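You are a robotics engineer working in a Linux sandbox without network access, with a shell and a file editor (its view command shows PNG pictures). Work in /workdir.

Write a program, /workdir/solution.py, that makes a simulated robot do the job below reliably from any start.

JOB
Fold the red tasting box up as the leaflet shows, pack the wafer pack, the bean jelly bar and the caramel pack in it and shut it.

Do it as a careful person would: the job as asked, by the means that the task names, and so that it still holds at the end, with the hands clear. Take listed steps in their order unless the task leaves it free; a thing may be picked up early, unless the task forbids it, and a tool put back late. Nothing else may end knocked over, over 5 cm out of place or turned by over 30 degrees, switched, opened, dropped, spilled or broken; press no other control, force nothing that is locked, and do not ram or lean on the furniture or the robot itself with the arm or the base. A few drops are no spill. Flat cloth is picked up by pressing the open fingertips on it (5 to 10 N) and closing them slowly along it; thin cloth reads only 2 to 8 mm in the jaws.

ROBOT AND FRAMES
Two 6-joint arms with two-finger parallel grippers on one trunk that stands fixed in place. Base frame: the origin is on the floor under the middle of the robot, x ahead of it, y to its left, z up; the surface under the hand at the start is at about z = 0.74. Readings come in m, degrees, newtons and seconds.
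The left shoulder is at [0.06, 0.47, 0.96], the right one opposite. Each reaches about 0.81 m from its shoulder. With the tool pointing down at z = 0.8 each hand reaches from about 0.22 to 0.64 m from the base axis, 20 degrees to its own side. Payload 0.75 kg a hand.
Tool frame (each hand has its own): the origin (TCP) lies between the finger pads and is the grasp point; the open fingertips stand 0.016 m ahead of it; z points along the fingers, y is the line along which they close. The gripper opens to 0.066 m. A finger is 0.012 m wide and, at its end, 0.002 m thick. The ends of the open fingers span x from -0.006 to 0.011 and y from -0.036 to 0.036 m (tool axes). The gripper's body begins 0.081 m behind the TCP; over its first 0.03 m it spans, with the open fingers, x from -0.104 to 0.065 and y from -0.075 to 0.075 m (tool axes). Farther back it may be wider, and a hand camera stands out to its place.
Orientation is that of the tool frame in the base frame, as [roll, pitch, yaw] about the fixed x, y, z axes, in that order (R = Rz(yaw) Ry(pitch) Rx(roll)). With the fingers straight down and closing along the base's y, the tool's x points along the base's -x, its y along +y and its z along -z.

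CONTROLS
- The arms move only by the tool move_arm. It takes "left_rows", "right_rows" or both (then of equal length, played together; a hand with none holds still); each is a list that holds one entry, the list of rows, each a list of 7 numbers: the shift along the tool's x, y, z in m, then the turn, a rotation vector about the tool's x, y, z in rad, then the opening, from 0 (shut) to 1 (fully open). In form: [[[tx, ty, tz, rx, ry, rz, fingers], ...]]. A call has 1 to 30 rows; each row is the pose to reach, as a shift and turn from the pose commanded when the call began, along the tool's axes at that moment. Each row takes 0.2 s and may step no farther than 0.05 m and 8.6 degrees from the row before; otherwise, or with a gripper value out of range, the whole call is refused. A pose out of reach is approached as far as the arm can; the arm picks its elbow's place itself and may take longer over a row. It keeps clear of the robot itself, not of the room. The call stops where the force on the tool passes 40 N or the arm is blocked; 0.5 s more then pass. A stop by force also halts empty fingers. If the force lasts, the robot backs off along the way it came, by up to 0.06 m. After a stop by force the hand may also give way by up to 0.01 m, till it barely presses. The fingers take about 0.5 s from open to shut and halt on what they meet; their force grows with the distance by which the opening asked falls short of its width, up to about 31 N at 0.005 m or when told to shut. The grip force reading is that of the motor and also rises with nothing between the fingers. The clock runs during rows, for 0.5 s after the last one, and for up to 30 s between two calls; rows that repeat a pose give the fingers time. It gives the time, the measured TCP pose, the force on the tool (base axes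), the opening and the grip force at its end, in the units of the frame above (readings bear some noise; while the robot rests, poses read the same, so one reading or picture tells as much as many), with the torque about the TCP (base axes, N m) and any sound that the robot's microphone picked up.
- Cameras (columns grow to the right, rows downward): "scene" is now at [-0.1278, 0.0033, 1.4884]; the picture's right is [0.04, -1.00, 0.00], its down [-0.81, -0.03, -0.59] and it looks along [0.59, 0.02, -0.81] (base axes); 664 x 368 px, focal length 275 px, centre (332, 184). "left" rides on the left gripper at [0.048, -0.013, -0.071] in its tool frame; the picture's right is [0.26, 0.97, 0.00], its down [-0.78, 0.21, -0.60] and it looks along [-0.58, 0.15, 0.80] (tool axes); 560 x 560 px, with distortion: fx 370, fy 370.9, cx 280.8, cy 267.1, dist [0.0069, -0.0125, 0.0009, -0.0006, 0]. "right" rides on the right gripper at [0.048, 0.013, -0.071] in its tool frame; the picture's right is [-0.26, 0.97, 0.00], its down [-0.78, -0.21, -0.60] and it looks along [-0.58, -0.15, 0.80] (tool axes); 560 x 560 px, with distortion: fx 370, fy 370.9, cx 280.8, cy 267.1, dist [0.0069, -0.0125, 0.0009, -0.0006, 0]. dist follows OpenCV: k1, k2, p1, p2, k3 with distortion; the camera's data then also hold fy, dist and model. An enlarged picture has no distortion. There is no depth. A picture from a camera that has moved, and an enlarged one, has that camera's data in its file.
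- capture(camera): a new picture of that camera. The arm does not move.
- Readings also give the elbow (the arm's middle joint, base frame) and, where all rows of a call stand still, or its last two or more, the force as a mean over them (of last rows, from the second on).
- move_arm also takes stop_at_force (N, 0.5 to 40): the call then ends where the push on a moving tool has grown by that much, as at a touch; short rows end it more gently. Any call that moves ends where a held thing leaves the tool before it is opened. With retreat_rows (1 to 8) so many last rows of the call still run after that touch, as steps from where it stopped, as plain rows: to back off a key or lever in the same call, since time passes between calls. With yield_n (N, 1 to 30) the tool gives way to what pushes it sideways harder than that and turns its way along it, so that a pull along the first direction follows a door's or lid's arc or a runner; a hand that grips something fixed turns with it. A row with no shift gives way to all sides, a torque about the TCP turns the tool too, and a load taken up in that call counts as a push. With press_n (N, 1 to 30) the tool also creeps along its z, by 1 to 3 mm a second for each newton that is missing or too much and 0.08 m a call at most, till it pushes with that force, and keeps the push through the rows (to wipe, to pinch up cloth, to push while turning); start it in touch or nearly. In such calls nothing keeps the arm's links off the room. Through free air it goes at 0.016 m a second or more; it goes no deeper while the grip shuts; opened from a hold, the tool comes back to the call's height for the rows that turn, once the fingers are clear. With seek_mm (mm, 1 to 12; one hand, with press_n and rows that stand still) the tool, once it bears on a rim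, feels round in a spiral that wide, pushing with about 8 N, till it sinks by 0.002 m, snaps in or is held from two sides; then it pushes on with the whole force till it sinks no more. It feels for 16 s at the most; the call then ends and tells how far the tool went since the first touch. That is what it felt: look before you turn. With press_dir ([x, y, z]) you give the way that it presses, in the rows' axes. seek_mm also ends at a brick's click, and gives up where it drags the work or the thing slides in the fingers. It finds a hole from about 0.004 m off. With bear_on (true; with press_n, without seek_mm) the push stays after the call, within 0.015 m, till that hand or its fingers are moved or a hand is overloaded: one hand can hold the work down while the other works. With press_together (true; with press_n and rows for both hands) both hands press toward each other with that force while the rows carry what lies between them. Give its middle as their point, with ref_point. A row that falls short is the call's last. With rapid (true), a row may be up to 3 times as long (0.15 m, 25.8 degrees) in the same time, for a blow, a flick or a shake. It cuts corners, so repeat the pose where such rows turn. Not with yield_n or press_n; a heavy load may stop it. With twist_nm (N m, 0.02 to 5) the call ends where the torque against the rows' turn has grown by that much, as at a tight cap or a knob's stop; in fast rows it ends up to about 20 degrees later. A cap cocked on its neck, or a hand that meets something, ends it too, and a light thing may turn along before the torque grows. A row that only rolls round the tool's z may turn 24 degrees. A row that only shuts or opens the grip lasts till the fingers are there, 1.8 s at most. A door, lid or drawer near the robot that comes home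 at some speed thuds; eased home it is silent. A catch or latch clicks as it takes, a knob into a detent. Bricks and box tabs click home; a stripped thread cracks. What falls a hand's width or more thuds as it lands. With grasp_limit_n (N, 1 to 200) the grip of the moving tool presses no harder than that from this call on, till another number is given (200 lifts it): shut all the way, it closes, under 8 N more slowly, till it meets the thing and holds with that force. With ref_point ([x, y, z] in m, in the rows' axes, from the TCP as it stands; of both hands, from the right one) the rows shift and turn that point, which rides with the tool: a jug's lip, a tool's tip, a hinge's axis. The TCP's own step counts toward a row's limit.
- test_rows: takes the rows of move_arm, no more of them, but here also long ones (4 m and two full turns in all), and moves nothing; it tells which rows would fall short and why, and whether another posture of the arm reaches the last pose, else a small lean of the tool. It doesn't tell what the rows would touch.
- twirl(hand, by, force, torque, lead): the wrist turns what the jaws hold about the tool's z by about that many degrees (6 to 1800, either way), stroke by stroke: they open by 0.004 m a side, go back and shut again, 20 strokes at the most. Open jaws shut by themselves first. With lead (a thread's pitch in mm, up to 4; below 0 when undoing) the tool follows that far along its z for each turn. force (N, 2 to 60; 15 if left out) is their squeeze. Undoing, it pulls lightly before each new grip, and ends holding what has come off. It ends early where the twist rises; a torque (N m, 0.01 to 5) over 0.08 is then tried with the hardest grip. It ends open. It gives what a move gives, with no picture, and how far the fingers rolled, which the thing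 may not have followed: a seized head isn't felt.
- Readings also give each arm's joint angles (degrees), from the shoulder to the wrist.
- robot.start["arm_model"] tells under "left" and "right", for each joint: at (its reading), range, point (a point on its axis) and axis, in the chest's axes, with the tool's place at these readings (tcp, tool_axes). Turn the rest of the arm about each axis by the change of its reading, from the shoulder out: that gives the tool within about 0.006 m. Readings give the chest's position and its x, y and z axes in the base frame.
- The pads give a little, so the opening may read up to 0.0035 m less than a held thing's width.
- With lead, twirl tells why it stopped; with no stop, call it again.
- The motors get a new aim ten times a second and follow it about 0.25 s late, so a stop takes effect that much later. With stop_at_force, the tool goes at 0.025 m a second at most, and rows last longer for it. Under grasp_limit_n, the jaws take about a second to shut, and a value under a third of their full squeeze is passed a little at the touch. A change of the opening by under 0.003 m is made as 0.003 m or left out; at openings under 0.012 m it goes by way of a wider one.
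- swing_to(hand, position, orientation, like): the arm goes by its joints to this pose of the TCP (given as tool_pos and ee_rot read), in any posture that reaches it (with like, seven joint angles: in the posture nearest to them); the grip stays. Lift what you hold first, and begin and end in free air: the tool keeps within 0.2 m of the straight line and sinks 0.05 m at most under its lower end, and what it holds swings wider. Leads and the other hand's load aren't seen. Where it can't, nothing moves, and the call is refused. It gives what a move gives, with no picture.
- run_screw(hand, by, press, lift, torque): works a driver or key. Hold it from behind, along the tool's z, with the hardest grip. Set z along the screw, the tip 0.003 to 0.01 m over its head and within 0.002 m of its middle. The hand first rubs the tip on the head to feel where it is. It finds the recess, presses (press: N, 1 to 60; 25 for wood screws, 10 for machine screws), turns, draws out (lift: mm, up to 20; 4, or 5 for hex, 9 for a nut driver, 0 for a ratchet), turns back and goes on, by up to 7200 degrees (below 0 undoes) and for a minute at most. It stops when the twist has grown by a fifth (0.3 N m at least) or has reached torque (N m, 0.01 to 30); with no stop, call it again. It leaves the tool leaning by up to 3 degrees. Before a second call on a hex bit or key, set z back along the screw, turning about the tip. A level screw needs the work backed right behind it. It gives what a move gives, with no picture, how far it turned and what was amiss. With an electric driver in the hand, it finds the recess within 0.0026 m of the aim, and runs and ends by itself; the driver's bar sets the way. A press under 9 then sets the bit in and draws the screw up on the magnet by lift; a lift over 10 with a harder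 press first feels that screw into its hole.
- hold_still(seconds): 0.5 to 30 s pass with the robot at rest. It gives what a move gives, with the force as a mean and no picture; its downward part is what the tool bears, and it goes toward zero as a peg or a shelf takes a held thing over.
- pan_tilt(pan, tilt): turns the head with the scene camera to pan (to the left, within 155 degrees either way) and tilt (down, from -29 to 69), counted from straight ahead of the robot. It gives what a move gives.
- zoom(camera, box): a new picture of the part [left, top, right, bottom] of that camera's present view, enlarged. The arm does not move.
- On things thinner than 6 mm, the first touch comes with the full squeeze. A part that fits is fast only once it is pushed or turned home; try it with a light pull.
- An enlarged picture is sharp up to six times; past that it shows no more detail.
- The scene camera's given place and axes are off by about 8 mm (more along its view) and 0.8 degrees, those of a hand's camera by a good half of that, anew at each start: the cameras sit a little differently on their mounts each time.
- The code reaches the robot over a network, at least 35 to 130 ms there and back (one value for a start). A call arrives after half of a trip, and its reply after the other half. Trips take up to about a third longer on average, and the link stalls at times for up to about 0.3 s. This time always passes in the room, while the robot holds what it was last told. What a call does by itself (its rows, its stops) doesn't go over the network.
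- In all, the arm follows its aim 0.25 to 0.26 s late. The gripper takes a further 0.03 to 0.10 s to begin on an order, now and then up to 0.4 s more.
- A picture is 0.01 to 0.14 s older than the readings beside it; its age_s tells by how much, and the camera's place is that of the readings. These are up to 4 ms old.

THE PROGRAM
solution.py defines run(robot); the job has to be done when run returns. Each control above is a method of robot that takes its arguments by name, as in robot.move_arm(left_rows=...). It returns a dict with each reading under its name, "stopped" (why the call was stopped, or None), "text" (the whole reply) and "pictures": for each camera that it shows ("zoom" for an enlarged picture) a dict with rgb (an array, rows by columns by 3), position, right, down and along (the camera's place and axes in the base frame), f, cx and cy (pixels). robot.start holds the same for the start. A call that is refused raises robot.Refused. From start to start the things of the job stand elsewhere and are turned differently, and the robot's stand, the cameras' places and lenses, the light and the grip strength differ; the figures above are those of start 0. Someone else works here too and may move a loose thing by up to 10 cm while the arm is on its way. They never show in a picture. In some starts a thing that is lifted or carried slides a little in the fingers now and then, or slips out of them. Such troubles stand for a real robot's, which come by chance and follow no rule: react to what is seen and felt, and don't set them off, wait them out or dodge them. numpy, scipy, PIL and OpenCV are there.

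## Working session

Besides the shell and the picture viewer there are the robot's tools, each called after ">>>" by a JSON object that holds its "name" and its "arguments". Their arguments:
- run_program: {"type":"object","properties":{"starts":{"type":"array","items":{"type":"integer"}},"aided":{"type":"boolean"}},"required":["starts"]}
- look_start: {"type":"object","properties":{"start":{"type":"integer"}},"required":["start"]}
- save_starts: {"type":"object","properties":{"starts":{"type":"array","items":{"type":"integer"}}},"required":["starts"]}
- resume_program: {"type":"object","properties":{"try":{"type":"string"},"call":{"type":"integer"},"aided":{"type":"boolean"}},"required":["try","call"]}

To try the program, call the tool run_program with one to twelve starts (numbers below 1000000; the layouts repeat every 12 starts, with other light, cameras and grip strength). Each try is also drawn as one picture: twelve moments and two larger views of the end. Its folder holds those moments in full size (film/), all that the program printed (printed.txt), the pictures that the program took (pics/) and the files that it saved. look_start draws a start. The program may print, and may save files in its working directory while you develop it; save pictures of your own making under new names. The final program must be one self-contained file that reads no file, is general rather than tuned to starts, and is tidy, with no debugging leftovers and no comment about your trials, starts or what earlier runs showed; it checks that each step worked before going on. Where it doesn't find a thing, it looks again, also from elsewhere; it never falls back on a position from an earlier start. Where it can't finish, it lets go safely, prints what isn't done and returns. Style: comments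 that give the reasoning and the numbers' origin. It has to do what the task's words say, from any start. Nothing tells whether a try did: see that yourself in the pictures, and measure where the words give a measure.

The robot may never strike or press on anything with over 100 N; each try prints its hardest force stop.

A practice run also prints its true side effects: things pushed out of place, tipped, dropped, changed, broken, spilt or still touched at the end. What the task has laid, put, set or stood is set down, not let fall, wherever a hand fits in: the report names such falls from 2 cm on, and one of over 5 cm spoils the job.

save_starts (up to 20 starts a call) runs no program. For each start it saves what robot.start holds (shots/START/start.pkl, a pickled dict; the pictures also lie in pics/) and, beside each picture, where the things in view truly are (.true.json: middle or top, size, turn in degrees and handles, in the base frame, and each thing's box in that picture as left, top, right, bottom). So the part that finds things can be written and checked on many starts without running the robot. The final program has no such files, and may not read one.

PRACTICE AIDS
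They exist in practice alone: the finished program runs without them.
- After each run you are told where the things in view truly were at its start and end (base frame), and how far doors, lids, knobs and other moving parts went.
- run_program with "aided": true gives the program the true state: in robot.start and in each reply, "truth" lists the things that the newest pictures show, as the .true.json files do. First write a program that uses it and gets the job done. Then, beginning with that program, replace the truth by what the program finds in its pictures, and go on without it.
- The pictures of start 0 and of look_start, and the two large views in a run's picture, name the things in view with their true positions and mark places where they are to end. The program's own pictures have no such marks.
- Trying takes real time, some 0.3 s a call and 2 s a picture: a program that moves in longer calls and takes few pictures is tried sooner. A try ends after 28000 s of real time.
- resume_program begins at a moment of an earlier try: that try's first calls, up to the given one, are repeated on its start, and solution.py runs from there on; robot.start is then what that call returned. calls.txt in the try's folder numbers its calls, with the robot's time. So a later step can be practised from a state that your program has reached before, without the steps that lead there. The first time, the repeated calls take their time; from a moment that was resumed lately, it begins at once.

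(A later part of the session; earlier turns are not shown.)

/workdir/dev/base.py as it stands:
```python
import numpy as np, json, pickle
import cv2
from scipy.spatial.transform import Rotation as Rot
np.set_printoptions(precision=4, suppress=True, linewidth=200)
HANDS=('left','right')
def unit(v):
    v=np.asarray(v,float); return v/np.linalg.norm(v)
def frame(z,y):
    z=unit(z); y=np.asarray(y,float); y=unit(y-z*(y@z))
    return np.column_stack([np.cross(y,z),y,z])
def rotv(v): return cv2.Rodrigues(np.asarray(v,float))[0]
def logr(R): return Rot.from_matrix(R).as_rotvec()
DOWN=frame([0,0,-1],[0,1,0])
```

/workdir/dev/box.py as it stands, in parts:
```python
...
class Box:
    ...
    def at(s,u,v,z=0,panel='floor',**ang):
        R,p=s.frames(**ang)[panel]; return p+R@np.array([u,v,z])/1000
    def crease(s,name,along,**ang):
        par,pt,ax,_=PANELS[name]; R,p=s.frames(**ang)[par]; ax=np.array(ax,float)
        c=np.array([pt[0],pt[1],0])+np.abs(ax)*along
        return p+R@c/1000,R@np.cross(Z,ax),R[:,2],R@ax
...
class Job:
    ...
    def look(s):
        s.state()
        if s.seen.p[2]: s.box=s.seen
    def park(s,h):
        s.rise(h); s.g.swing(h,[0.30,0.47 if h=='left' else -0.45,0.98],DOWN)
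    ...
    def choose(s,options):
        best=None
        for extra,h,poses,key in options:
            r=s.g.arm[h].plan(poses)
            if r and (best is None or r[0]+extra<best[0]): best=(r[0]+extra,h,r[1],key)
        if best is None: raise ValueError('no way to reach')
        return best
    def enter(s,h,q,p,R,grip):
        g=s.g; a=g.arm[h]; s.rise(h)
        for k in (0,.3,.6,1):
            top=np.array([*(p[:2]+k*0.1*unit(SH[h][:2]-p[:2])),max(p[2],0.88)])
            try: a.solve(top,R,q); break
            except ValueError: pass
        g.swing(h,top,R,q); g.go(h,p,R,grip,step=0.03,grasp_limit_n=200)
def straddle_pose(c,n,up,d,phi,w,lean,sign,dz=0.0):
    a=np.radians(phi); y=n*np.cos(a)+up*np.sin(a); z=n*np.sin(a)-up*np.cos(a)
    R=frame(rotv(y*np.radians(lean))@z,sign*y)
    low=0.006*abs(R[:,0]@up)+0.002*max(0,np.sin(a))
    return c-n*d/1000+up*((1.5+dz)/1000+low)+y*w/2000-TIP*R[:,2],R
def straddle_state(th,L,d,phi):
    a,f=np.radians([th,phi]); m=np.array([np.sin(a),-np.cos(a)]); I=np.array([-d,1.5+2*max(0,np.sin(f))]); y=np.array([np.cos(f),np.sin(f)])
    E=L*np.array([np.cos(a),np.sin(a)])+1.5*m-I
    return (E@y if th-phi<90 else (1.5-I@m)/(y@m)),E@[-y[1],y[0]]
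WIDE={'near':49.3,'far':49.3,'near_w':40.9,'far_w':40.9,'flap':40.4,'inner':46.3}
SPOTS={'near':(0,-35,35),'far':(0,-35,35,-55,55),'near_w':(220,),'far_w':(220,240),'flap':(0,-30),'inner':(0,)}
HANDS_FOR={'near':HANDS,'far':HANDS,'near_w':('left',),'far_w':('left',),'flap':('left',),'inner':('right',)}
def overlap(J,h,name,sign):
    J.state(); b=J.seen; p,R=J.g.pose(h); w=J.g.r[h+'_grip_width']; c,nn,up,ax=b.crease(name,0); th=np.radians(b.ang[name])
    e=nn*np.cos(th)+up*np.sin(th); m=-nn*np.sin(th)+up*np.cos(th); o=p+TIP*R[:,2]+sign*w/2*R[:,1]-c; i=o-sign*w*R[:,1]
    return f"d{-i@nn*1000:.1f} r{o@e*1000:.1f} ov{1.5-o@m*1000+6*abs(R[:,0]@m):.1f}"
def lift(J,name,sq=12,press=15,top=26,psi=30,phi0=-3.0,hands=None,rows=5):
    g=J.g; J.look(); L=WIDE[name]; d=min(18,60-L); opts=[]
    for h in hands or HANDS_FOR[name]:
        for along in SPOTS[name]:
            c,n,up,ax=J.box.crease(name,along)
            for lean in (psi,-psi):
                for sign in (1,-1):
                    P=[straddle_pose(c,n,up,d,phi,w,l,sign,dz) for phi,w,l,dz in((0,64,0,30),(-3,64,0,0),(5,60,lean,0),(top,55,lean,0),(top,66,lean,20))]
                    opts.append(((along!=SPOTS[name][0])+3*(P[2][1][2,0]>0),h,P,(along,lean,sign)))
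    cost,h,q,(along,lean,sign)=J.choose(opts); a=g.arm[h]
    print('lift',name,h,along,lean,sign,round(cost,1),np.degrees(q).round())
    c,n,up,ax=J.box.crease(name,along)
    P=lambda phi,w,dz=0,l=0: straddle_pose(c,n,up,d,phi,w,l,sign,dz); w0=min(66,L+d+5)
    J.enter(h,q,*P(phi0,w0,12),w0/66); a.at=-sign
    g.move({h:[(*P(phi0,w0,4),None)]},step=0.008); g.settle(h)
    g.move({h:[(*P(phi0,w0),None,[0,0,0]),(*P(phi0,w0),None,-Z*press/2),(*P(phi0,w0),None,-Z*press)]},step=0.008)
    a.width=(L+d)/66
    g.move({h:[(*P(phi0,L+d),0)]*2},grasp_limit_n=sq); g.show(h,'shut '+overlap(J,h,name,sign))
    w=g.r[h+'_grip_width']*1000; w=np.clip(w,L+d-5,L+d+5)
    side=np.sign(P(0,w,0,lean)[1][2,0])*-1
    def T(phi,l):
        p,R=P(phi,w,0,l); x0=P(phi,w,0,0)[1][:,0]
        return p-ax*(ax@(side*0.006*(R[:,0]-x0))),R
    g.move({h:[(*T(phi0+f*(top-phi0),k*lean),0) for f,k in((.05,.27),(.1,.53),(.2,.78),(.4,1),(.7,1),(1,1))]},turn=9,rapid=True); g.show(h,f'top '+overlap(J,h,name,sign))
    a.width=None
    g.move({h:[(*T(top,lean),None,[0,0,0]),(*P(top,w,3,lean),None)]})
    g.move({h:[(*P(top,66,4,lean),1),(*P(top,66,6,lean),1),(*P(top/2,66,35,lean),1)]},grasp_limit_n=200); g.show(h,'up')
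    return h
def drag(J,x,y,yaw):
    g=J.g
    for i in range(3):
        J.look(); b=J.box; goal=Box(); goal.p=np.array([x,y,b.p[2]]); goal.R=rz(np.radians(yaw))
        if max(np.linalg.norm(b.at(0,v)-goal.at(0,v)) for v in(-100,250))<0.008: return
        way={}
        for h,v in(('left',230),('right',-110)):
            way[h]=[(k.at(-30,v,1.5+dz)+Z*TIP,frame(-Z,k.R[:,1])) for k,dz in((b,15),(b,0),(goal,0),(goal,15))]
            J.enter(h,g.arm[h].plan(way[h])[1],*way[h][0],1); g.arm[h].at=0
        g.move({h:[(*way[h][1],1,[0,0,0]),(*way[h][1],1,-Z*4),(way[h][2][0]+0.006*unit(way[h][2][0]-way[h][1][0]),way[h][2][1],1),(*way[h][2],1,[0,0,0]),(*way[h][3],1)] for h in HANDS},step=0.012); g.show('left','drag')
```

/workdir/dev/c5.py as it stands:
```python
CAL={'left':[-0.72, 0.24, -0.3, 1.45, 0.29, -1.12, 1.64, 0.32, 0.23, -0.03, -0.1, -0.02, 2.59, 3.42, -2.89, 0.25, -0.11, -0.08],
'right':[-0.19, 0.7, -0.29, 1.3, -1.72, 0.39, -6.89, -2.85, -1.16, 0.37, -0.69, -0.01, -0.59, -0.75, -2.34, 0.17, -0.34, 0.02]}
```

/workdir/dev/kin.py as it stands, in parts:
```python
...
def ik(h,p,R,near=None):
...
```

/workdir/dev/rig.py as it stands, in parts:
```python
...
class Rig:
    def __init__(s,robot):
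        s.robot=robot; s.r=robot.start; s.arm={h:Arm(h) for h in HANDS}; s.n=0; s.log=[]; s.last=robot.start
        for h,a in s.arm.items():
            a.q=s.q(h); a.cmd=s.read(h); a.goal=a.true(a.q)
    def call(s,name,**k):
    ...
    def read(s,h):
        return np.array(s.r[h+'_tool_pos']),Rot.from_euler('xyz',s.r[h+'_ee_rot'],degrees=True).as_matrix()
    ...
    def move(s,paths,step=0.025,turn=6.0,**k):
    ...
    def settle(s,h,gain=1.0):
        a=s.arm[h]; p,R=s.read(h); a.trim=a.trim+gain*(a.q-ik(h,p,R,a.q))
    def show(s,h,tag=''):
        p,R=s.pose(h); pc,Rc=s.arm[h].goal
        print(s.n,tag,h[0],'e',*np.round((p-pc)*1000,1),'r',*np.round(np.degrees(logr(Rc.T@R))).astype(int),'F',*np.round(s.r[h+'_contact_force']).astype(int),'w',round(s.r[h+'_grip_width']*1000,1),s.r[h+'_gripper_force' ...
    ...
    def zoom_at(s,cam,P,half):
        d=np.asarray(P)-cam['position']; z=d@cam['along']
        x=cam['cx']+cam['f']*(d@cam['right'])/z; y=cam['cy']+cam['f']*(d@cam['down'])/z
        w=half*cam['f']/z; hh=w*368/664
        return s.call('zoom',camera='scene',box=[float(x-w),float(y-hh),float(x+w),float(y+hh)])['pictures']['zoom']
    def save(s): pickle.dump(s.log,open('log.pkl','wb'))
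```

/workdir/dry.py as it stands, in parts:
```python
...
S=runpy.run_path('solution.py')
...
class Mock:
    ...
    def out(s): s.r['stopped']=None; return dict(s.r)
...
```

>>> {"name": "run_program", "arguments": {"starts": [5], "aided": true}}

```text
start 5: the program ran to its end; ended at 107 s after 75 calls; force stops 0; side effects: none; picture: runs/020_start5/film.png
truly, at the start (base frame, m): red tasting box middle [0.399, 0.015, 0.741], turned -6.0 degrees; wafer pack middle [0.604, -0.246, 0.75], turned 32.0 degrees; red tasting box inside top [0.399, 0.017, 0.743], turned -6.0 degrees; bean jelly bar middle [0.367, -0.227, 0.75], turned -24.0 degrees; caramel pack middle [0.348, 0.454, 0.749], turned -6.0 degrees; red tasting box inner wall middle [0.383, -0.146, 0.741], turned to 0.0 degrees (shut 90.0, open 0.0); red tasting box wall top middle [0.385, -0.118, 0.741], turned to -0.0 degrees (shut 90.0, open 0.0); red tasting box front wall middle [0.388, -0.091, 0.741], turned to -0.0 degrees (shut 90.0, open 0.0); red tasting box left front ear middle [0.273, -0.08, 0.741], turned to -0.0 degrees (shut 90.0, open 0.0); red tasting box right front ear middle [0.504, -0.104, 0.741], turned to -0.0 degrees (shut 90.0, open 0.0); red tasting box left back ear middle [0.295, 0.132, 0.741], turned to 0.0 degrees (shut 90.0, open 0.0); red tasting box back wall middle [0.41, 0.121, 0.741], turned to -0.0 degrees (shut 90.0, open 0.0); red tasting box left lid wing middle [0.316, 0.235, 0.741], turned to 0.0 degrees (shut 90.0, open 0.0); red tasting box lid middle [0.421, 0.221, 0.741], turned to 0.0 degrees (shut 90.0, open 0.0); red tasting box left side middle [0.284, 0.027, 0.741], turned to 0.0 degrees (shut 90.0, open 0.0); red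 tasting box right side middle [0.515, 0.003, 0.741], turned to 0.0 degrees (shut 90.0, open 0.0)
truly, at the end (base frame, m): red tasting box middle [0.387, 0.015, 0.742], turned -2.0 degrees; wafer pack middle [0.604, -0.246, 0.75], turned 32.0 degrees; red tasting box inside top [0.387, 0.016, 0.743], turned -2.0 degrees; bean jelly bar middle [0.367, -0.227, 0.75], turned -24.0 degrees; caramel pack middle [0.348, 0.454, 0.749], turned -6.0 degrees; short divider middle [0.307, -0.47, 0.762], turned -90.0 degrees; short divider middle [0.343, -0.47, 0.762], turned -90.0 degrees; short divider middle [0.379, -0.47, 0.762], turned -90.0 degrees; short divider stand middle [0.343, -0.47, 0.748], turned -90.0 degrees; clear cover middle [0.52, -0.47, 0.775], turned -90.0 degrees; red tasting box lid flap middle [0.4, 0.318, 0.742], turned to 0.2 degrees (shut 90.0, open 0.0); red tasting box left lid wing middle [0.29, 0.229, 0.742], turned to 0.1 degrees (shut 90.0, open 0.0); red tasting box lid middle [0.396, 0.222, 0.741], turned to 0.0 degrees (shut 90.0, open 0.0); long divider middle [0.317, -0.76, 0.762], turned -90.0 degrees; long divider middle [0.353, -0.76, 0.762], turned -90.0 degrees; long divider stand middle [0.335, -0.76, 0.748], turned -90.0 degrees
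truly, parts that move: red tasting box inner wall turns from 90 (shut) to 0 (open) degrees: 0 at the start, -1.1 to 14.8 on the way, -1.1 at the end; red tasting box wall top turns from 90 (shut) to 0 (open) degrees: -0 at the start, -0.1 to 16.3 on the way, 0.9 at the end; red tasting box front wall turns from 90 (shut) to 0 (open) degrees: -0 at the start, -0.2 to 0.2 on the way, -0 at the end; red tasting box left front ear turns from 90 (shut) to 0 (open) degrees: -0 at the start, -0 to 0.1 on the way, 0.1 at the end; red tasting box right front ear turns from 90 (shut) to 0 (open) degrees: -0 at the start, -0 to -0 on the way, 0 at the end; red tasting box left back ear turns from 90 (shut) to 0 (open) degrees: 0 at the start, 0 to 0 on the way, 0 at the end; red tasting box back wall turns from 90 (shut) to 0 (open) degrees: -0 at the start, -0.1 to 0.1 on the way, -0 at the end; red tasting box left lid wing turns from 90 (shut) to 0 (open) degrees: 0 at the start, 0 to 0.1 on the way, 0.1 at the end
6 drag l e 0.2 -0.3 1.4 r 0 0 0 F -2 0 -5 w 66.0 0.0 385,17,-3.1 
13 drag l e 0.2 -1.2 0.1 r 0 0 0 F -1 0 -5 w 66.0 0.2 379,18,-1.8 
20 drag l e 0.4 0.9 1.2 r 0 0 0 F -1 0 -6 w 66.0 0.1 378,20,-0.9 
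lift near right 0 -30 1 2.4 [ 67.  48.  66.  -1.  67. -23.]
30 shut d10.0 r48.1 ov2.1 r e -0.7 1.0 0.6 r -1 0 1 F -3 -7 18 w 58.2 9.1 377,20,-1.0 
31 top d7.5 r20.2 ov-13.6 r e 5.9 -4.5 -5.1 r 2 2 -1 F 1 3 14 w 29.8 0.0 376,16,-0.6 
33 up r e 0.3 -1.8 -1.8 r 0 0 1 F 7 9 -7 w 65.9 0.0 373,14,-0.7 
lift far left 55 -30 1 35.9 [-43.  61.  41.  -1.  78.  49.]
40 shut d11.3 r48.6 ov2.7 l e 1.5 0.8 0.4 r -1 1 1 F -2 2 10 w 60.0 10.1 375,14,-0.8 
41 top d8.5 r6.8 ov-9.5 l e -6.6 -2.6 -7.9 r 2 0 3 F -1 0 7 w 16.7 0.1 382,11,-2.3 
43 up l e 2.2 -4.7 -0.4 r 0 0 0 F -10 7 2 w 66.0 0.1 383,12,-2.4 
lift inner right 0 30 -1 3.0 [46. 35. 92. -1. 55. 47.]
50 shut d13.8 r46.1 ov2.9 r e -2.7 -0.5 0.5 r 1 0 -1 F -8 -7 21 w 60.0 9.9 383,11,-2.3 
51 top d10.1 r47.1 ov0.8 r e -2.4 -0.9 -0.2 r -1 3 2 F -3 -10 25 w 55.3 7.9 383,11,-2.3 rim=16 inner=15
53 up r e 1.3 -2.1 -0.2 r 1 0 -1 F 5 9 -4 w 66.0 0.0 383,12,-2.1 
lift far_w left 220 30 1 5.2 [-29.  40.  82.  -1.  57.  64.]
60 shut d18.1 r41.7 ov2.4 l e 1.0 -0.3 0.6 r -1 0 1 F 8 -5 9 w 59.8 9.9 384,12,-2.1 
61 top d16.7 r22.9 ov-16.8 l e -3.9 2.6 -5.4 r 4 -1 -3 F 6 -4 11 w 43.3 0.0 385,12,-2.0 
63 up l e 0.6 -0.9 0.2 r 0 0 0 F -9 8 2 w 66.0 0.0 385,12,-2.3 
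lift flap left 0 30 1 3.9 [-25.  23. 115.  -1.  41. -22.]
70 shut d18.8 r39.7 ov2.5 l e -0.9 0.0 0.4 r -1 0 1 F -6 1 19 w 58.6 8.2 385,12,-2.2 
71 top d18.4 r19.0 ov-16.8 l e -0.9 -6.7 -5.7 r 1 -1 0 F -12 5 17 w 41.4 0.1 386,13,-2.4 
73 up l e 0.6 1.4 0.2 r 0 0 0 F 10 -5 -5 w 66.0 0.1 387,15,-2.5
```

```bash
cd /workdir
python3 - <<'E'
s=open('dev/box.py').read()
i=s.index("def lift("); j=s.index("def drag")
s=s[:i]+'''def straddle_path(L,d,th0,th1,phi0,top=45):
    """(phi, w) pairs: the panel's edge keeps its place on the outer pad while the hand tilts, then the fingers close."""
    s0=straddle_state(th0,L,d,phi0)[1]; out=[]; phi=phi0
    for th in np.linspace(th0,th1,int(np.ceil((th1-th0)/6))+1):
        while phi<top and straddle_state(th,L,d,phi)[1]>s0+0.01: phi+=0.25
        out.append((phi,straddle_state(th,L,d,phi)[0],th))
    return out
def straddle(J,name,path,d,press=12,hands=None,bite=2.0,shows=2):
    g=J.g; opts=[]; phi0,w0,_=path[0]; w0=min(66,w0+6); top=path[-1][0]
    for h in hands or HANDS_FOR[name]:
        for along in SPOTS[name]:
            c,n,up,ax=J.box.crease(name,along)
            for lean in (0,-10,10,-20,20,-30,30):
                for sign in (1,-1):
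                    P=[straddle_pose(c,n,up,d,phi,w,lean,sign,dz) for phi,w,dz in((phi0,64,30),(phi0,w0,0),(top/2,55,0),(top,path[-1][1],0),(top,66,20))]
                    opts.append((abs(lean)/2+(along!=SPOTS[name][0]),h,P,(along,lean,sign)))
    cost,h,q,(along,lean,sign)=J.choose(opts); a=g.arm[h]
    print(name,h,along,lean,sign,round(cost,1))
    c,n,up,ax=J.box.crease(name,along)
    P=lambda phi,w,dz=0,d=d: straddle_pose(c,n,up,d,phi,w,lean,sign,dz)
    if np.linalg.norm(a.goal[0]-P(phi0,w0)[0])>0.13 or np.abs(q-a.q).max()>1: J.enter(h,q,*P(phi0,66,55),1)
    a.at=-sign
    g.move({h:[(*P(phi0,66,45),1),(*P(phi0,66,5),1)]},step=0.02); g.settle(h)
    g.move({h:[(*P(phi0,w0),w0/66,[0,0,0]),(*P(phi0,w0),None,-Z*press/2),(*P(phi0,w0),None,-Z*press)]},step=0.008)
    for part in np.array_split(np.array(path),shows):
        g.move({h:[(*P(phi,w-bite),max(0,w-bite)/66) for phi,w,_ in part]}); g.show(h,f'{part[-1].round()} '+overlap(J,h,name,sign))
    return h,P
def unfold_back(J,h,P,path,rest):
    g=J.g; back=[x for x in path[::-1] if x[2]>rest-12][1::2]
    g.move({h:[(*P(phi,w),min(1,w/66)) for phi,w,_ in back]})
    phi=back[-1][0]
    g.move({h:[(*P(phi,66,2),1,[0,0,0]),(*P(phi/2,66,45),1)]}); g.show(h,'off')
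def fold(J,name,phi0=-10,goal=90):
    L=WIDE[name]; spring=lambda th: 0.56*(th-12)
    for i in range(5):
        J.look(); th=J.box.ang[name]
        if th>goal-4: break
        if th<58:
            d=min(25,60-L*np.cos(np.radians(th))); path=straddle_path(L,d,th,150,phi0 if th<8 else -2)
            path=[x for k,x in enumerate(path) if k<2 or x[0]<45 or path[k-1][0]<45 or (path[[y[0]>=45 for y in path].index(True)][2]>85 and x[2]<=140)]
        else:
            d=L-3; path=[]
            for t in np.linspace(th,12+goal/0.56,12):
                r=0.7*L; a=np.radians(t); phi=min(45,np.degrees(np.arctan2(r*np.sin(a)-1.5,d+r*np.cos(a)))) if t<120 else 45
                m=np.array([np.sin(a),-np.cos(a)]); f=np.radians(phi)
                path.append((phi,min(66,(1.5-np.array([-d,1.5+2*np.sin(f)])@m)/(np.array([np.cos(f),np.sin(f)])@m)),t))
        h,P=straddle(J,name,path,d,bite=2 if th<58 else 0); unfold_back(J,h,P,path,spring(path[-1][2]))
    return h
'''+s[j:]
open('dev/box.py','w').write(s)
E
cat > dev/e8.py <<'E'
def run(robot):
    J=Job(robot); g=J.g
    drag(J,0.36,0.02,0)
    for h in HANDS: J.park(h)
    g.zoom_at(J.cam,J.box.at(0,60),0.33)
    try:
        for name in ('near','near_w'):
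            h=fold(J,name); J.park(h)
    finally: g.save()
E
./mk box.py c5.py e8.py; python3 dry.py 5; python3 - <<'E'
exec(''.join(open('dev/'+f).read() for f in('base.py','kin.py','model.py','rig.py','box.py')))
print(np.array(straddle_path(49.3,11,0,150,-10)).round().T); print(np.array(straddle_path(49.3,16.5,28,150,-2)).round().T)
E
```

```text
left min [-61. -22.  57. -32.  21. -39.] max [  1.  61. 129.  16.  92.  74.]
right min [  6. -20.  78.  -2.  52.   5.] max [ 55.  43. 125.  -1.  76.  57.]
dry ok
[[-10.  -5.   0.   5.  10.  14.  19.  24.  29.  34.  39.  44.  45.  45.  45.  45.  45.  45.  45.  45.  45.  45.  45.  45.  45.  45.]
 [ 60.  60.  60.  59.  59.  58.  57.  56.  55.  54.  53.  52.  50.  48.  45.  42.  38.  34.  29.  25.  20.  15.  10.   7.   6.   5.]
 [  0.   6.  12.  18.  24.  30.  36.  42.  48.  54.  60.  66.  72.  78.  84.  90.  96. 102. 108. 114. 120. 126. 132. 138. 144. 150.]]
[[ -2.   2.   6.  10.  14.  18.  22.  27.  31.  35.  39.  44.  45.  45.  45.  45.  45.  45.  45.  45.  45.  45.]
 [ 60.  59.  58.  57.  56.  54.  53.  51.  50.  48.  46.  44.  41.  37.  32.  28.  23.  18.  13.  10.   9.   7.]
 [ 28.  34.  40.  45.  51.  57.  63.  69.  74.  80.  86.  92.  98. 104. 109. 115. 121. 127. 133. 138. 144. 150.]]
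```

>>> {"name": "run_program", "arguments": {"starts": [5], "aided": true}}

```text
start 5: the program ran to its end; ended at 151 s after 93 calls; force stops 0; side effects: none; picture: runs/021_start5/film.png
truly, at the start (base frame, m): red tasting box middle [0.399, 0.015, 0.741], turned -6.0 degrees; wafer pack middle [0.604, -0.246, 0.75], turned 32.0 degrees; red tasting box inside top [0.399, 0.017, 0.743], turned -6.0 degrees; bean jelly bar middle [0.367, -0.227, 0.75], turned -24.0 degrees; caramel pack middle [0.348, 0.454, 0.749], turned -6.0 degrees; red tasting box inner wall middle [0.383, -0.146, 0.741], turned to 0.0 degrees (shut 90.0, open 0.0); red tasting box wall top middle [0.385, -0.118, 0.741], turned to -0.0 degrees (shut 90.0, open 0.0); red tasting box front wall middle [0.388, -0.091, 0.741], turned to -0.0 degrees (shut 90.0, open 0.0); red tasting box left front ear middle [0.273, -0.08, 0.741], turned to -0.0 degrees (shut 90.0, open 0.0); red tasting box right front ear middle [0.504, -0.104, 0.741], turned to -0.0 degrees (shut 90.0, open 0.0); red tasting box left back ear middle [0.295, 0.132, 0.741], turned to 0.0 degrees (shut 90.0, open 0.0); red tasting box back wall middle [0.41, 0.121, 0.741], turned to -0.0 degrees (shut 90.0, open 0.0); red tasting box left lid wing middle [0.316, 0.235, 0.741], turned to 0.0 degrees (shut 90.0, open 0.0); red tasting box lid middle [0.421, 0.221, 0.741], turned to 0.0 degrees (shut 90.0, open 0.0); red tasting box left side middle [0.284, 0.027, 0.741], turned to 0.0 degrees (shut 90.0, open 0.0); red tasting box right side middle [0.515, 0.003, 0.741], turned to 0.0 degrees (shut 90.0, open 0.0)
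truly, at the end (base frame, m): red tasting box middle [0.363, 0.022, 0.742], turned -1.0 degrees; wafer pack middle [0.604, -0.246, 0.75], turned 32.0 degrees; red tasting box inside top [0.363, 0.024, 0.743], turned -1.0 degrees; bean jelly bar middle [0.367, -0.227, 0.75], turned -24.0 degrees; caramel pack middle [0.348, 0.454, 0.749], turned -6.0 degrees; short divider middle [0.307, -0.47, 0.762], turned -90.0 degrees; short divider middle [0.343, -0.47, 0.762], turned -90.0 degrees; short divider middle [0.379, -0.47, 0.762], turned -90.0 degrees; short divider stand middle [0.343, -0.47, 0.748], turned -90.0 degrees; red tasting box lid flap middle [0.367, 0.326, 0.742], turned to 0.1 degrees (shut 90.0, open 0.0); clear cover middle [0.52, -0.47, 0.775], turned -90.0 degrees; red tasting box left lid wing middle [0.26, 0.234, 0.742], turned to 0.2 degrees (shut 90.0, open 0.0); red tasting box lid middle [0.365, 0.229, 0.741], turned to 0.0 degrees (shut 90.0, open 0.0); red tasting box right lid wing middle [0.471, 0.231, 0.742], turned to 0.1 degrees (shut 90.0, open 0.0); long divider middle [0.317, -0.76, 0.762], turned -90.0 degrees; long divider middle [0.353, -0.76, 0.762], turned -90.0 degrees
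truly, parts that move: red tasting box inner wall turns from 90 (shut) to 0 (open) degrees: 0 at the start, 0 to 0.1 on the way, 0.1 at the end; red tasting box wall top turns from 90 (shut) to 0 (open) degrees: -0 at the start, -0.1 to -0 on the way, -0.1 at the end; red tasting box front wall turns from 90 (shut) to 0 (open) degrees: -0 at the start, -0 to -0 on the way, 0 at the end; red tasting box left front ear turns from 90 (shut) to 0 (open) degrees: -0 at the start, -0 to -0 on the way, 0 at the end; red tasting box right front ear turns from 90 (shut) to 0 (open) degrees: -0 at the start, -0 to -0 on the way, 0 at the end; red tasting box left back ear turns from 90 (shut) to 0 (open) degrees: 0 at the start, 0 to 0 on the way, 0 at the end; red tasting box back wall turns from 90 (shut) to 0 (open) degrees: -0 at the start, -0 to -0 on the way, -0 at the end; red tasting box left lid wing turns from 90 (shut) to 0 (open) degrees: 0 at the start, 0 to 0.2 on the way, 0.2 at the end
.2 -55.1 34.9 r -5 5 3 F -12 17 2 w 48.6 0.0 363,19,-0.6 
57 off l e -8.6 -36.4 40.4 r -3 -3 4 F 6 -11 -2 w 65.6 0.1 363,19,-0.6 
near_w left 220 0 -1 4.4
NOTE 62 left hand out of reach, approached as far as the arm can row 3 (row 3: the arm would meet the robot's body; short by 0.019 m and 0.0 degrees)
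NOTE 63 left hand out of reach, approached as far as the arm can row 1 (row 1: the arm would meet the robot's body; short by 0.024 m and 1.0 degrees)
64 [18. 55. 42.] d31.3 r21.7 ov-31.7 l e 10.1 5.1 16.8 r -4 4 0 F -6 4 2 w 54.6 0.1 363,19,-0.7 
65 [45. 44. 84.] d33.1 r-0.9 ov-32.6 l e 11.6 10.4 4.9 r -6 6 -3 F -7 4 3 w 41.6 0.0 363,19,-0.6 
67 off l e 14.1 -3.7 27.7 r -3 1 0 F 5 -4 -4 w 65.6 0.0 363,19,-0.7 
near_w left 220 0 -1 4.4
NOTE 69 left hand out of reach, approached as far as the arm can row 1 (row 1: the arm would meet the robot's body; short by 0.025 m and 2.0 degrees)
70 [18. 55. 42.] d41.8 r11.8 ov-26.6 l e 19.6 5.1 13.4 r -7 6 -1 F -6 4 3 w 54.6 0.1 363,19,-0.7 
71 [45. 44. 84.] d41.6 r-7.9 ov-24.6 l e 18.7 10.9 -1.3 r -9 9 -6 F -7 5 7 w 41.5 0.0 363,19,-0.6 
73 off l e 24.3 -7.5 26.1 r -6 2 -1 F 6 -4 -3 w 65.6 0.0 363,19,-0.6 
near_w left 220 0 -1 4.3
NOTE 75 left hand out of reach, approached as far as the arm can row 1 (row 1: the arm would meet the robot's body; short by 0.026 m and 3.0 degrees)
76 [18. 55. 42.] d45.5 r8.5 ov-21.8 l e 22.5 2.4 9.9 r -9 7 -2 F -6 4 2 w 54.6 0.1 363,19,-0.6 
77 [45. 44. 84.] d45.4 r-10.7 ov-21.7 l e 21.2 6.1 -2.5 r -12 12 -8 F -6 2 18 w 41.3 0.0 363,19,-0.6 
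79 off l e 29.4 -11.8 22.1 r -8 2 0 F 5 -4 -4 w 66.0 0.0 363,20,-0.7 
near_w left 220 0 -1 4.5
NOTE 81 left hand out of reach, approached as far as the arm can row 1 (row 1: the arm would meet the robot's body; short by 0.026 m and 4.0 degrees)
82 [18. 55. 42.] d48.6 r6.0 ov-19.0 l e 24.8 -0.9 8.1 r -11 8 -2 F -6 4 2 w 55.0 0.1 363,20,-0.7 
83 [45. 44. 84.] d47.5 r-11.0 ov-20.5 l e 21.7 1.5 -2.8 r -14 15 -10 F -5 2 22 w 42.3 0.1 363,20,-0.7 
85 off l e 33.5 -14.3 22.5 r -10 3 -1 F 6 -6 -4 w 65.7 0.1 363,20,-0.6 
near_w left 220 0 -1 4.5
NOTE 87 left hand out of reach, approached as far as the arm can row 1 (row 1: the arm would meet the robot's body; short by 0.028 m and 4.0 degrees)
88 [18. 55. 42.] d49.6 r4.9 ov-17.9 l e 25.4 -6.3 7.5 r -12 9 -2 F -5 5 2 w 54.7 0.0 363,20,-0.6 
89 [45. 44. 84.] d48.3 r-10.2 ov-19.0 l e 20.6 -5.3 -3.4 r -16 18 -11 F -6 2 21 w 43.3 0.1 362,20,-0.5 
91 off l e 36.1 -20.6 21.5 r -11 3 0 F 6 -5 -4 w 65.6 0.1 363,22,-0.6
```

```bash
cd /workdir; head -c 1500 runs/021_start5/printed.txt; python3 - <<'E'
import pickle,numpy as np
L=pickle.load(open('runs/021_start5/log.pkl','rb'))
for e in L:
    k=[x for x in e[3] if 'reach' in x]
    if k: print(e[0],e[3]['left_tool_pos'],e[3]['left_ee_rot'],e[2]['left'][0][0].round(3),e[3][k[0]][:110])
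E
```

```text
6 drag l e -0.2 0.1 1.0 r 0 0 0 F -1 0 -7 w 66.0 0.1 375,17,-3.3 
13 drag l e 3.1 -1.3 1.5 r 0 -1 0 F 2 -2 -6 w 66.0 0.0 366,18,-1.8 
20 drag l e -0.1 0.9 0.9 r 0 0 0 F -1 0 -6 w 66.0 0.1 363,19,-0.7 
near left 35 0 -1 2.7
NOTE 28 left hand out of reach, approached as far as the arm can row 3 (row 3: the arm would meet the robot's body; short by 0.021 m and 0.0 degrees)
NOTE 29 left hand out of reach, approached as far as the arm can row 1 (row 1: the arm would meet the robot's body; short by 0.027 m and 1.0 degrees)
30 [19. 57. 36.] d22.4 r30.6 ov-40.0 l e 10.3 0.5 23.5 r -4 2 1 F -6 8 2 w 55.0 0.1 363,19,-0.6 
31 [45. 50. 72.] d26.9 r10.4 ov-46.6 l e 13.4 2.2 14.6 r -6 4 -1 F -10 11 3 w 48.0 0.1 363,19,-0.6 
33 off l e 8.1 -10.3 38.1 r -3 -1 1 F 5 -10 -3 w 66.0 0.0 363,19,-0.6 
near left 35 0 -1 2.7
NOTE 35 left hand out of reach, approached as far as the arm can row 1 (row 1: the arm would meet the robot's body; short by 0.023 m and 2.0 degrees)
36 [19. 57. 36.] d26.1 r27.2 ov-36.5 l e 13.3 -9.2 20.7 r -5 1 1 F -6 9 2 w 55.0 0.1 363,19,-0.6 
37 [45. 50. 72.] d28.1 r9.8 ov-42.3 l e 13.8 -8.8 10.8 r -7 4 -1 F -10 11 5 w 48.0 0.0 363,19,-0.6 
39 off l e 11.1 -17.4 33.8 r -4 -2 2 F 7 -12 -3 w 65.6 0.1 363,19,-0.6 
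near left 35 0 -1 2.7
NOTE 41 left hand out of reach, approached as far as the arm can row 1 (row 1: the arm would meet the robot's body; short by 0.025 m and 3.0 degrees)
42 [19. 57. 36.] d23.7 r29.3 ov-41.2 l e 10.9 -21.0 25.5 r -5 1 2 F -7 9 2 w 54.6 0.1 363,19,-028 [0.2465, 0.0572, 0.7791] [171.1, 0.6, 89.4] [0.246 0.055 0.761] row 3 (row 3: the arm would meet the robot's body; short by 0.021 m and 0.0 degrees)
29 [0.2465, 0.0573, 0.7789] [171.1, 0.6, 89.4] [0.238 0.066 0.721] row 1 (row 1: the arm would meet the robot's body; short by 0.027 m and 1.0 degrees)
35 [0.2495, 0.0532, 0.775] [169.8, 1.2, 89.0] [0.229 0.08  0.683] row 1 (row 1: the arm would meet the robot's body; short by 0.023 m and 2.0 degrees)
41 [0.2519, 0.0488, 0.7768] [169.0, 2.1, 87.9] [0.218 0.101 0.653] row 1 (row 1: the arm would meet the robot's body; short by 0.025 m and 3.0 degrees)
47 [0.2544, 0.0465, 0.7777] [168.3, 2.4, 88.0] [0.204 0.132 0.624] row 1 (row 1: the arm would meet the robot's body; short by 0.025 m and 3.0 degrees)
53 [0.2574, 0.0447, 0.7785] [167.7, 2.6, 87.7] [0.189 0.162 0.6  ] row 1 (row 1: the arm would meet the robot's body; short by 0.027 m and 4.0 degrees)
62 [0.2594, 0.242, 0.7767] [170.9, 0.2, 89.4] [0.259 0.242 0.757] row 3 (row 3: the arm would meet the robot's body; short by 0.019 m and 0.0 degrees)
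63 [0.2593, 0.2421, 0.7766] [170.9, 0.2, 89.4] [0.252 0.251 0.728] row 1 (row 1: the arm would meet the robot's body; short by 0.024 m and 1.0 degrees)
69 [0.2619, 0.2347, 0.777] [170.0, 1.7, 88.9] [0.24  0.263 0.701] row 1 (row 1: the arm would meet the robot's body; short by 0.025 m and 2.0 degrees)
75 [0.2625, 0.2311, 0.7764] [169.7, 2.3, 88.1] [0.222 0.283 0.677] row 1 (row 1: the arm would meet the robot's body; short by 0.026 m and 3.0 degrees)
81 [0.2626, 0.2302, 0.7759] [169.4, 2.8, 87.5] [0.205 0.307 0.655] row 1 (row 1: the arm would meet the robot's body; short by 0.026 m and 4.0 degrees)
87 [0.2626, 0.2284, 0.7768] [169.3, 3.2, 87.4] [0.185 0.335 0.638] row 1 (row 1: the arm would meet the robot's body; short by 0.028 m and 4.0 degrees)
```

View /workdir/runs/021_start5/film.png

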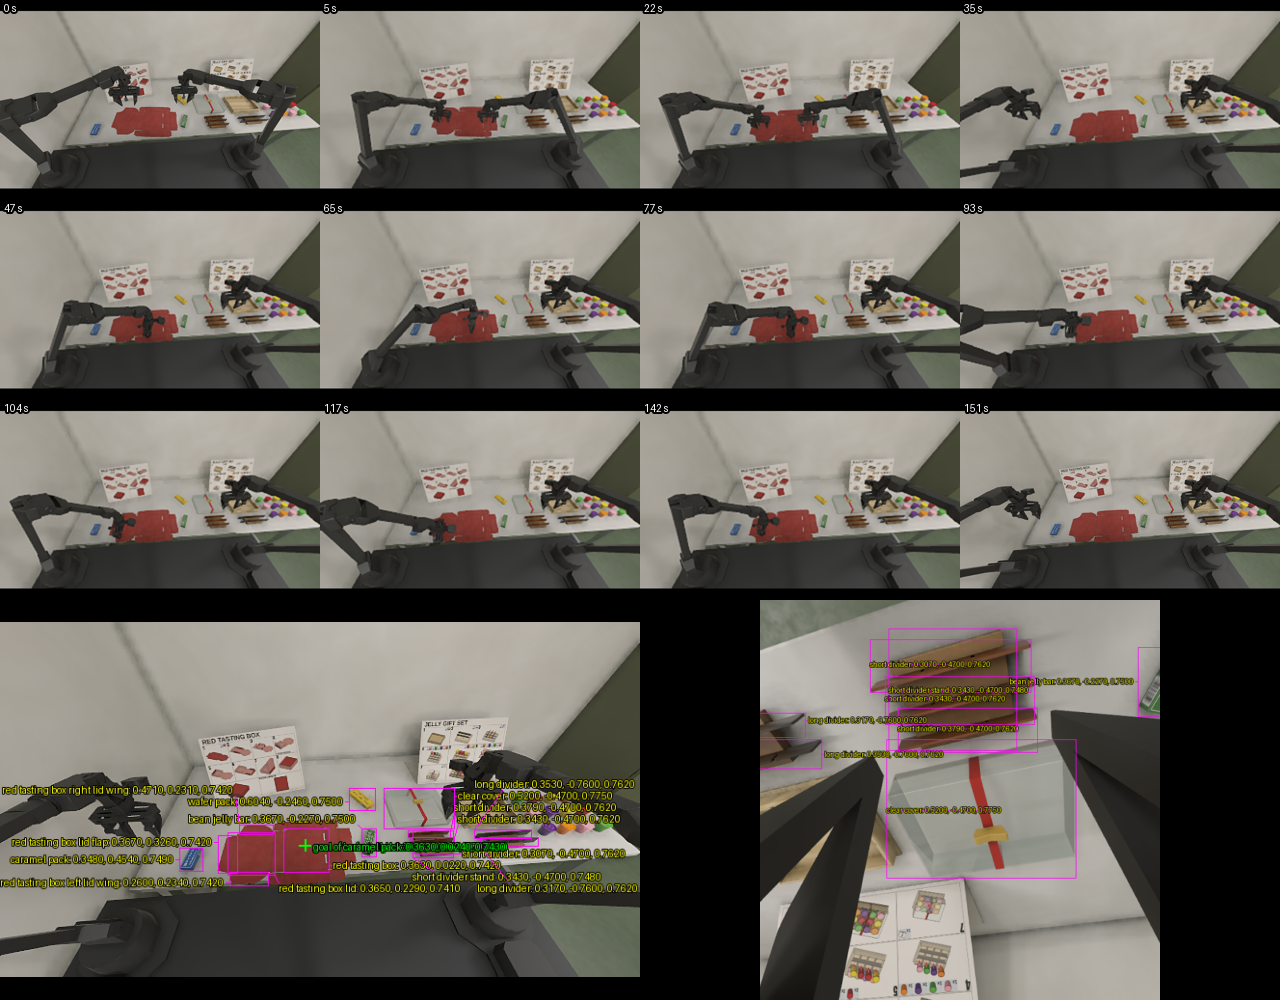

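```bash
cd /workdir
python3 - <<'E'
s=open('dev/rig.py').read()
s=s.replace("a.trim=a.trim+gain*(a.q-ik(h,p,R,a.q))","a.trim=np.clip(a.trim+gain*(a.q-ik(h,p,R,a.q)),-0.03,0.03)")
s=s.replace("        s.last=r\n","        s.last=r\n        if any('reach' in kk for kk in r): s.save(); raise ValueError('out of reach')\n")
open('dev/rig.py','w').write(s)
s=open('dev/box.py').read()
i=s.index("def straddle(J"); j=s.index("def drag")
s=s[:i]+'''class Straddle:
    def __init__(s,J,name,d,keys,hands=None,spots=None,leans=(0,-10,10,-20,20,-30,30)):
        opts=[]; s.J=J; s.name=name; s.d=d; spots=spots or SPOTS[name]
        for h in hands or HANDS_FOR[name]:
            for along in spots:
                c,n,up,ax=J.box.crease(name,along)
                for lean in leans:
                    for sign in (1,-1):
                        P=[straddle_pose(c,n,up,d,phi,w,lean,sign,dz) for phi,w,dz in keys]
                        opts.append((abs(lean)/2+(along!=spots[0])+abs(lean)/5*(P[0][1][2,0]>0.05),h,P,(along,lean,sign)))
        cost,s.h,s.q,(s.along,s.lean,s.sign)=J.choose(opts); s.cr=J.box.crease(name,s.along)
        print(name,s.h,s.along,s.lean,s.sign,round(cost,1))
    def pose(s,phi,w,dz=0): return straddle_pose(*s.cr[:3],s.d,phi,w,s.lean,s.sign,dz)
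    def at(s,phi,w,dz=0,N=None): return (*s.pose(phi,w,dz),np.clip(w/66,0,1))+(() if N is None else (-Z*N,))
    def hover(s,phi,dz=5):
        g=s.J.g; h=s.h; a=g.arm[h]; P=s.pose(phi,66,55)
        if np.linalg.norm(a.goal[0]-P[0])>0.08 or np.abs(s.q-a.q).max()>0.9: s.J.enter(h,s.q,*P,1)
        a.at=-s.sign; g.move({h:[s.at(phi,66,55),s.at(phi,66,dz)]},step=0.02); g.settle(h)
    def press(s,phi,w,N): return [s.at(phi,w,0,0),s.at(phi,w,0,N/2),s.at(phi,w,0,N)]
    def show(s,tag): s.J.g.show(s.h,f'{tag} '+overlap(s.J,s.h,s.name,s.sign))
    def run(s,path,bite,shows=1):
        g=s.J.g
        for part in np.array_split(np.array(path),shows):
            g.move({s.h:[s.at(phi,w-bite) for phi,w,_ in part]}); s.show(part[-1].round())
    def release(s,path):
        g=s.J.g; rest=0.56*(path[-1][2]-12); back=[x for x in path[::-1] if x[2]>rest-10][1:]; phi=back[-1][0]
        g.move({s.h:[s.at(f,w) for f,w,_ in back[::2]+back[-1:]]+[s.at(phi,66,2,0),s.at(min(phi,10),66,55)]}); g.show(s.h,'off')
def locked(path):
    k=[x[0]>=45 for x in path].index(True)
    return path[:k+1] if path[k][2]<85 else [x for x in path if x[2]<=140]
def first_fold(J,name):
    g=J.g; J.look(); L=WIDE[name]; d=60-L; w=L+d
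    path=locked(straddle_path(L,d,9,150,-2))
    B=Straddle(J,name,d,[(-2,66,30),(-2,64,0),(45,50,0)],('left',),(55,),(0,10,-10,20,-20))
    lean=25*np.sign(straddle_pose(*J.box.crease(name,0)[:3],d,0,w,25,1)[1][:,2]@J.box.R[:,1])
    A=Straddle(J,name,d,[(-3,66,30),(-3,64,0),(5,60,0)],('right',),(-60,),(lean,))
    A.hover(-3); B.hover(-2)
    g.move({A.h:A.press(-3,66,15),B.h:B.press(-2,66,10)},step=0.008)
    g.move({A.h:[A.at(-3,w-3)]*3+[A.at(1,w-3),A.at(5,w-3),A.at(5,w-3),A.at(5,w-3),A.at(5,w-3),A.at(5,w-3)],B.h:[B.at(-2,66)]*5+[B.at(-2,w-2.5)]*4}); A.show('A'); B.show('B')
    up=A.pose(0,66,100)
    g.move({A.h:[A.at(5,66,1,0),A.at(0,66,40),(up[0]-J.box.R[:,1]*0.08,up[1],1)],B.h:[B.at(-2,w-2.5,0,12)]*3},step=0.03); B.show('B')
    B.run(path,2.5); B.release(path); J.park(A.h)
def fold(J,name,goal=90):
    L=WIDE[name]; g=J.g
    for i in range(4):
        J.look(); th=J.box.ang[name]
        if th>goal-4 or th<8: break
        if th<58:
            d=min(25,60-L*np.cos(np.radians(th))); path=locked(straddle_path(L,d,th,150,-2)); bite=2
        else:
            d=L-3; path=[]; bite=0
            for t in np.linspace(th-4,12+goal/0.56,14):
                r=0.7*L; a=np.radians(t); phi=min(45,np.degrees(np.arctan2(r*np.sin(a)-1.5,d+r*np.cos(a)))) if t<120 else 45
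                m=np.array([np.sin(a),-np.cos(a)]); f=np.radians(phi)
                path.append((phi,min(66,(1.5-np.array([-d,1.5+2*np.sin(f)])@m)/(np.array([np.cos(f),np.sin(f)])@m)),t))
        phi0=path[0][0]; S=Straddle(J,name,d,[(phi0,66,30),(phi0,66,0),(45,50,0),(45,path[-1][1],0)])
        S.hover(phi0); g.move({S.h:S.press(phi0,min(66,path[0][1]+5),12)},step=0.008)
        S.run(path,bite,2); S.release(path)
    return S.h
'''+s[j:]
s=s.replace("for i in range(3):\n        J.look(); b=J.box; goal","for i in range(2):\n        J.look(); b=J.box; goal").replace("<0.008: return","<0.015: return")
open('dev/box.py','w').write(s)
E
cat > dev/e8.py <<'E'
def run(robot):
    J=Job(robot); g=J.g
    drag(J,0.395,0.02,0)
    for h in HANDS: J.park(h)
    g.zoom_at(J.cam,J.box.at(0,60),0.33)
    try:
        first_fold(J,'near'); h=fold(J,'near'); J.park(h)
    finally: g.save()
E
./mk box.py c5.py e8.py; python3 dry.py 5 2>&1 | tail -4
```

```text
  File "solution.py", line 344, in fold
    return S.h
           ^
UnboundLocalError: cannot access local variable 'S' where it is not associated with a value
```

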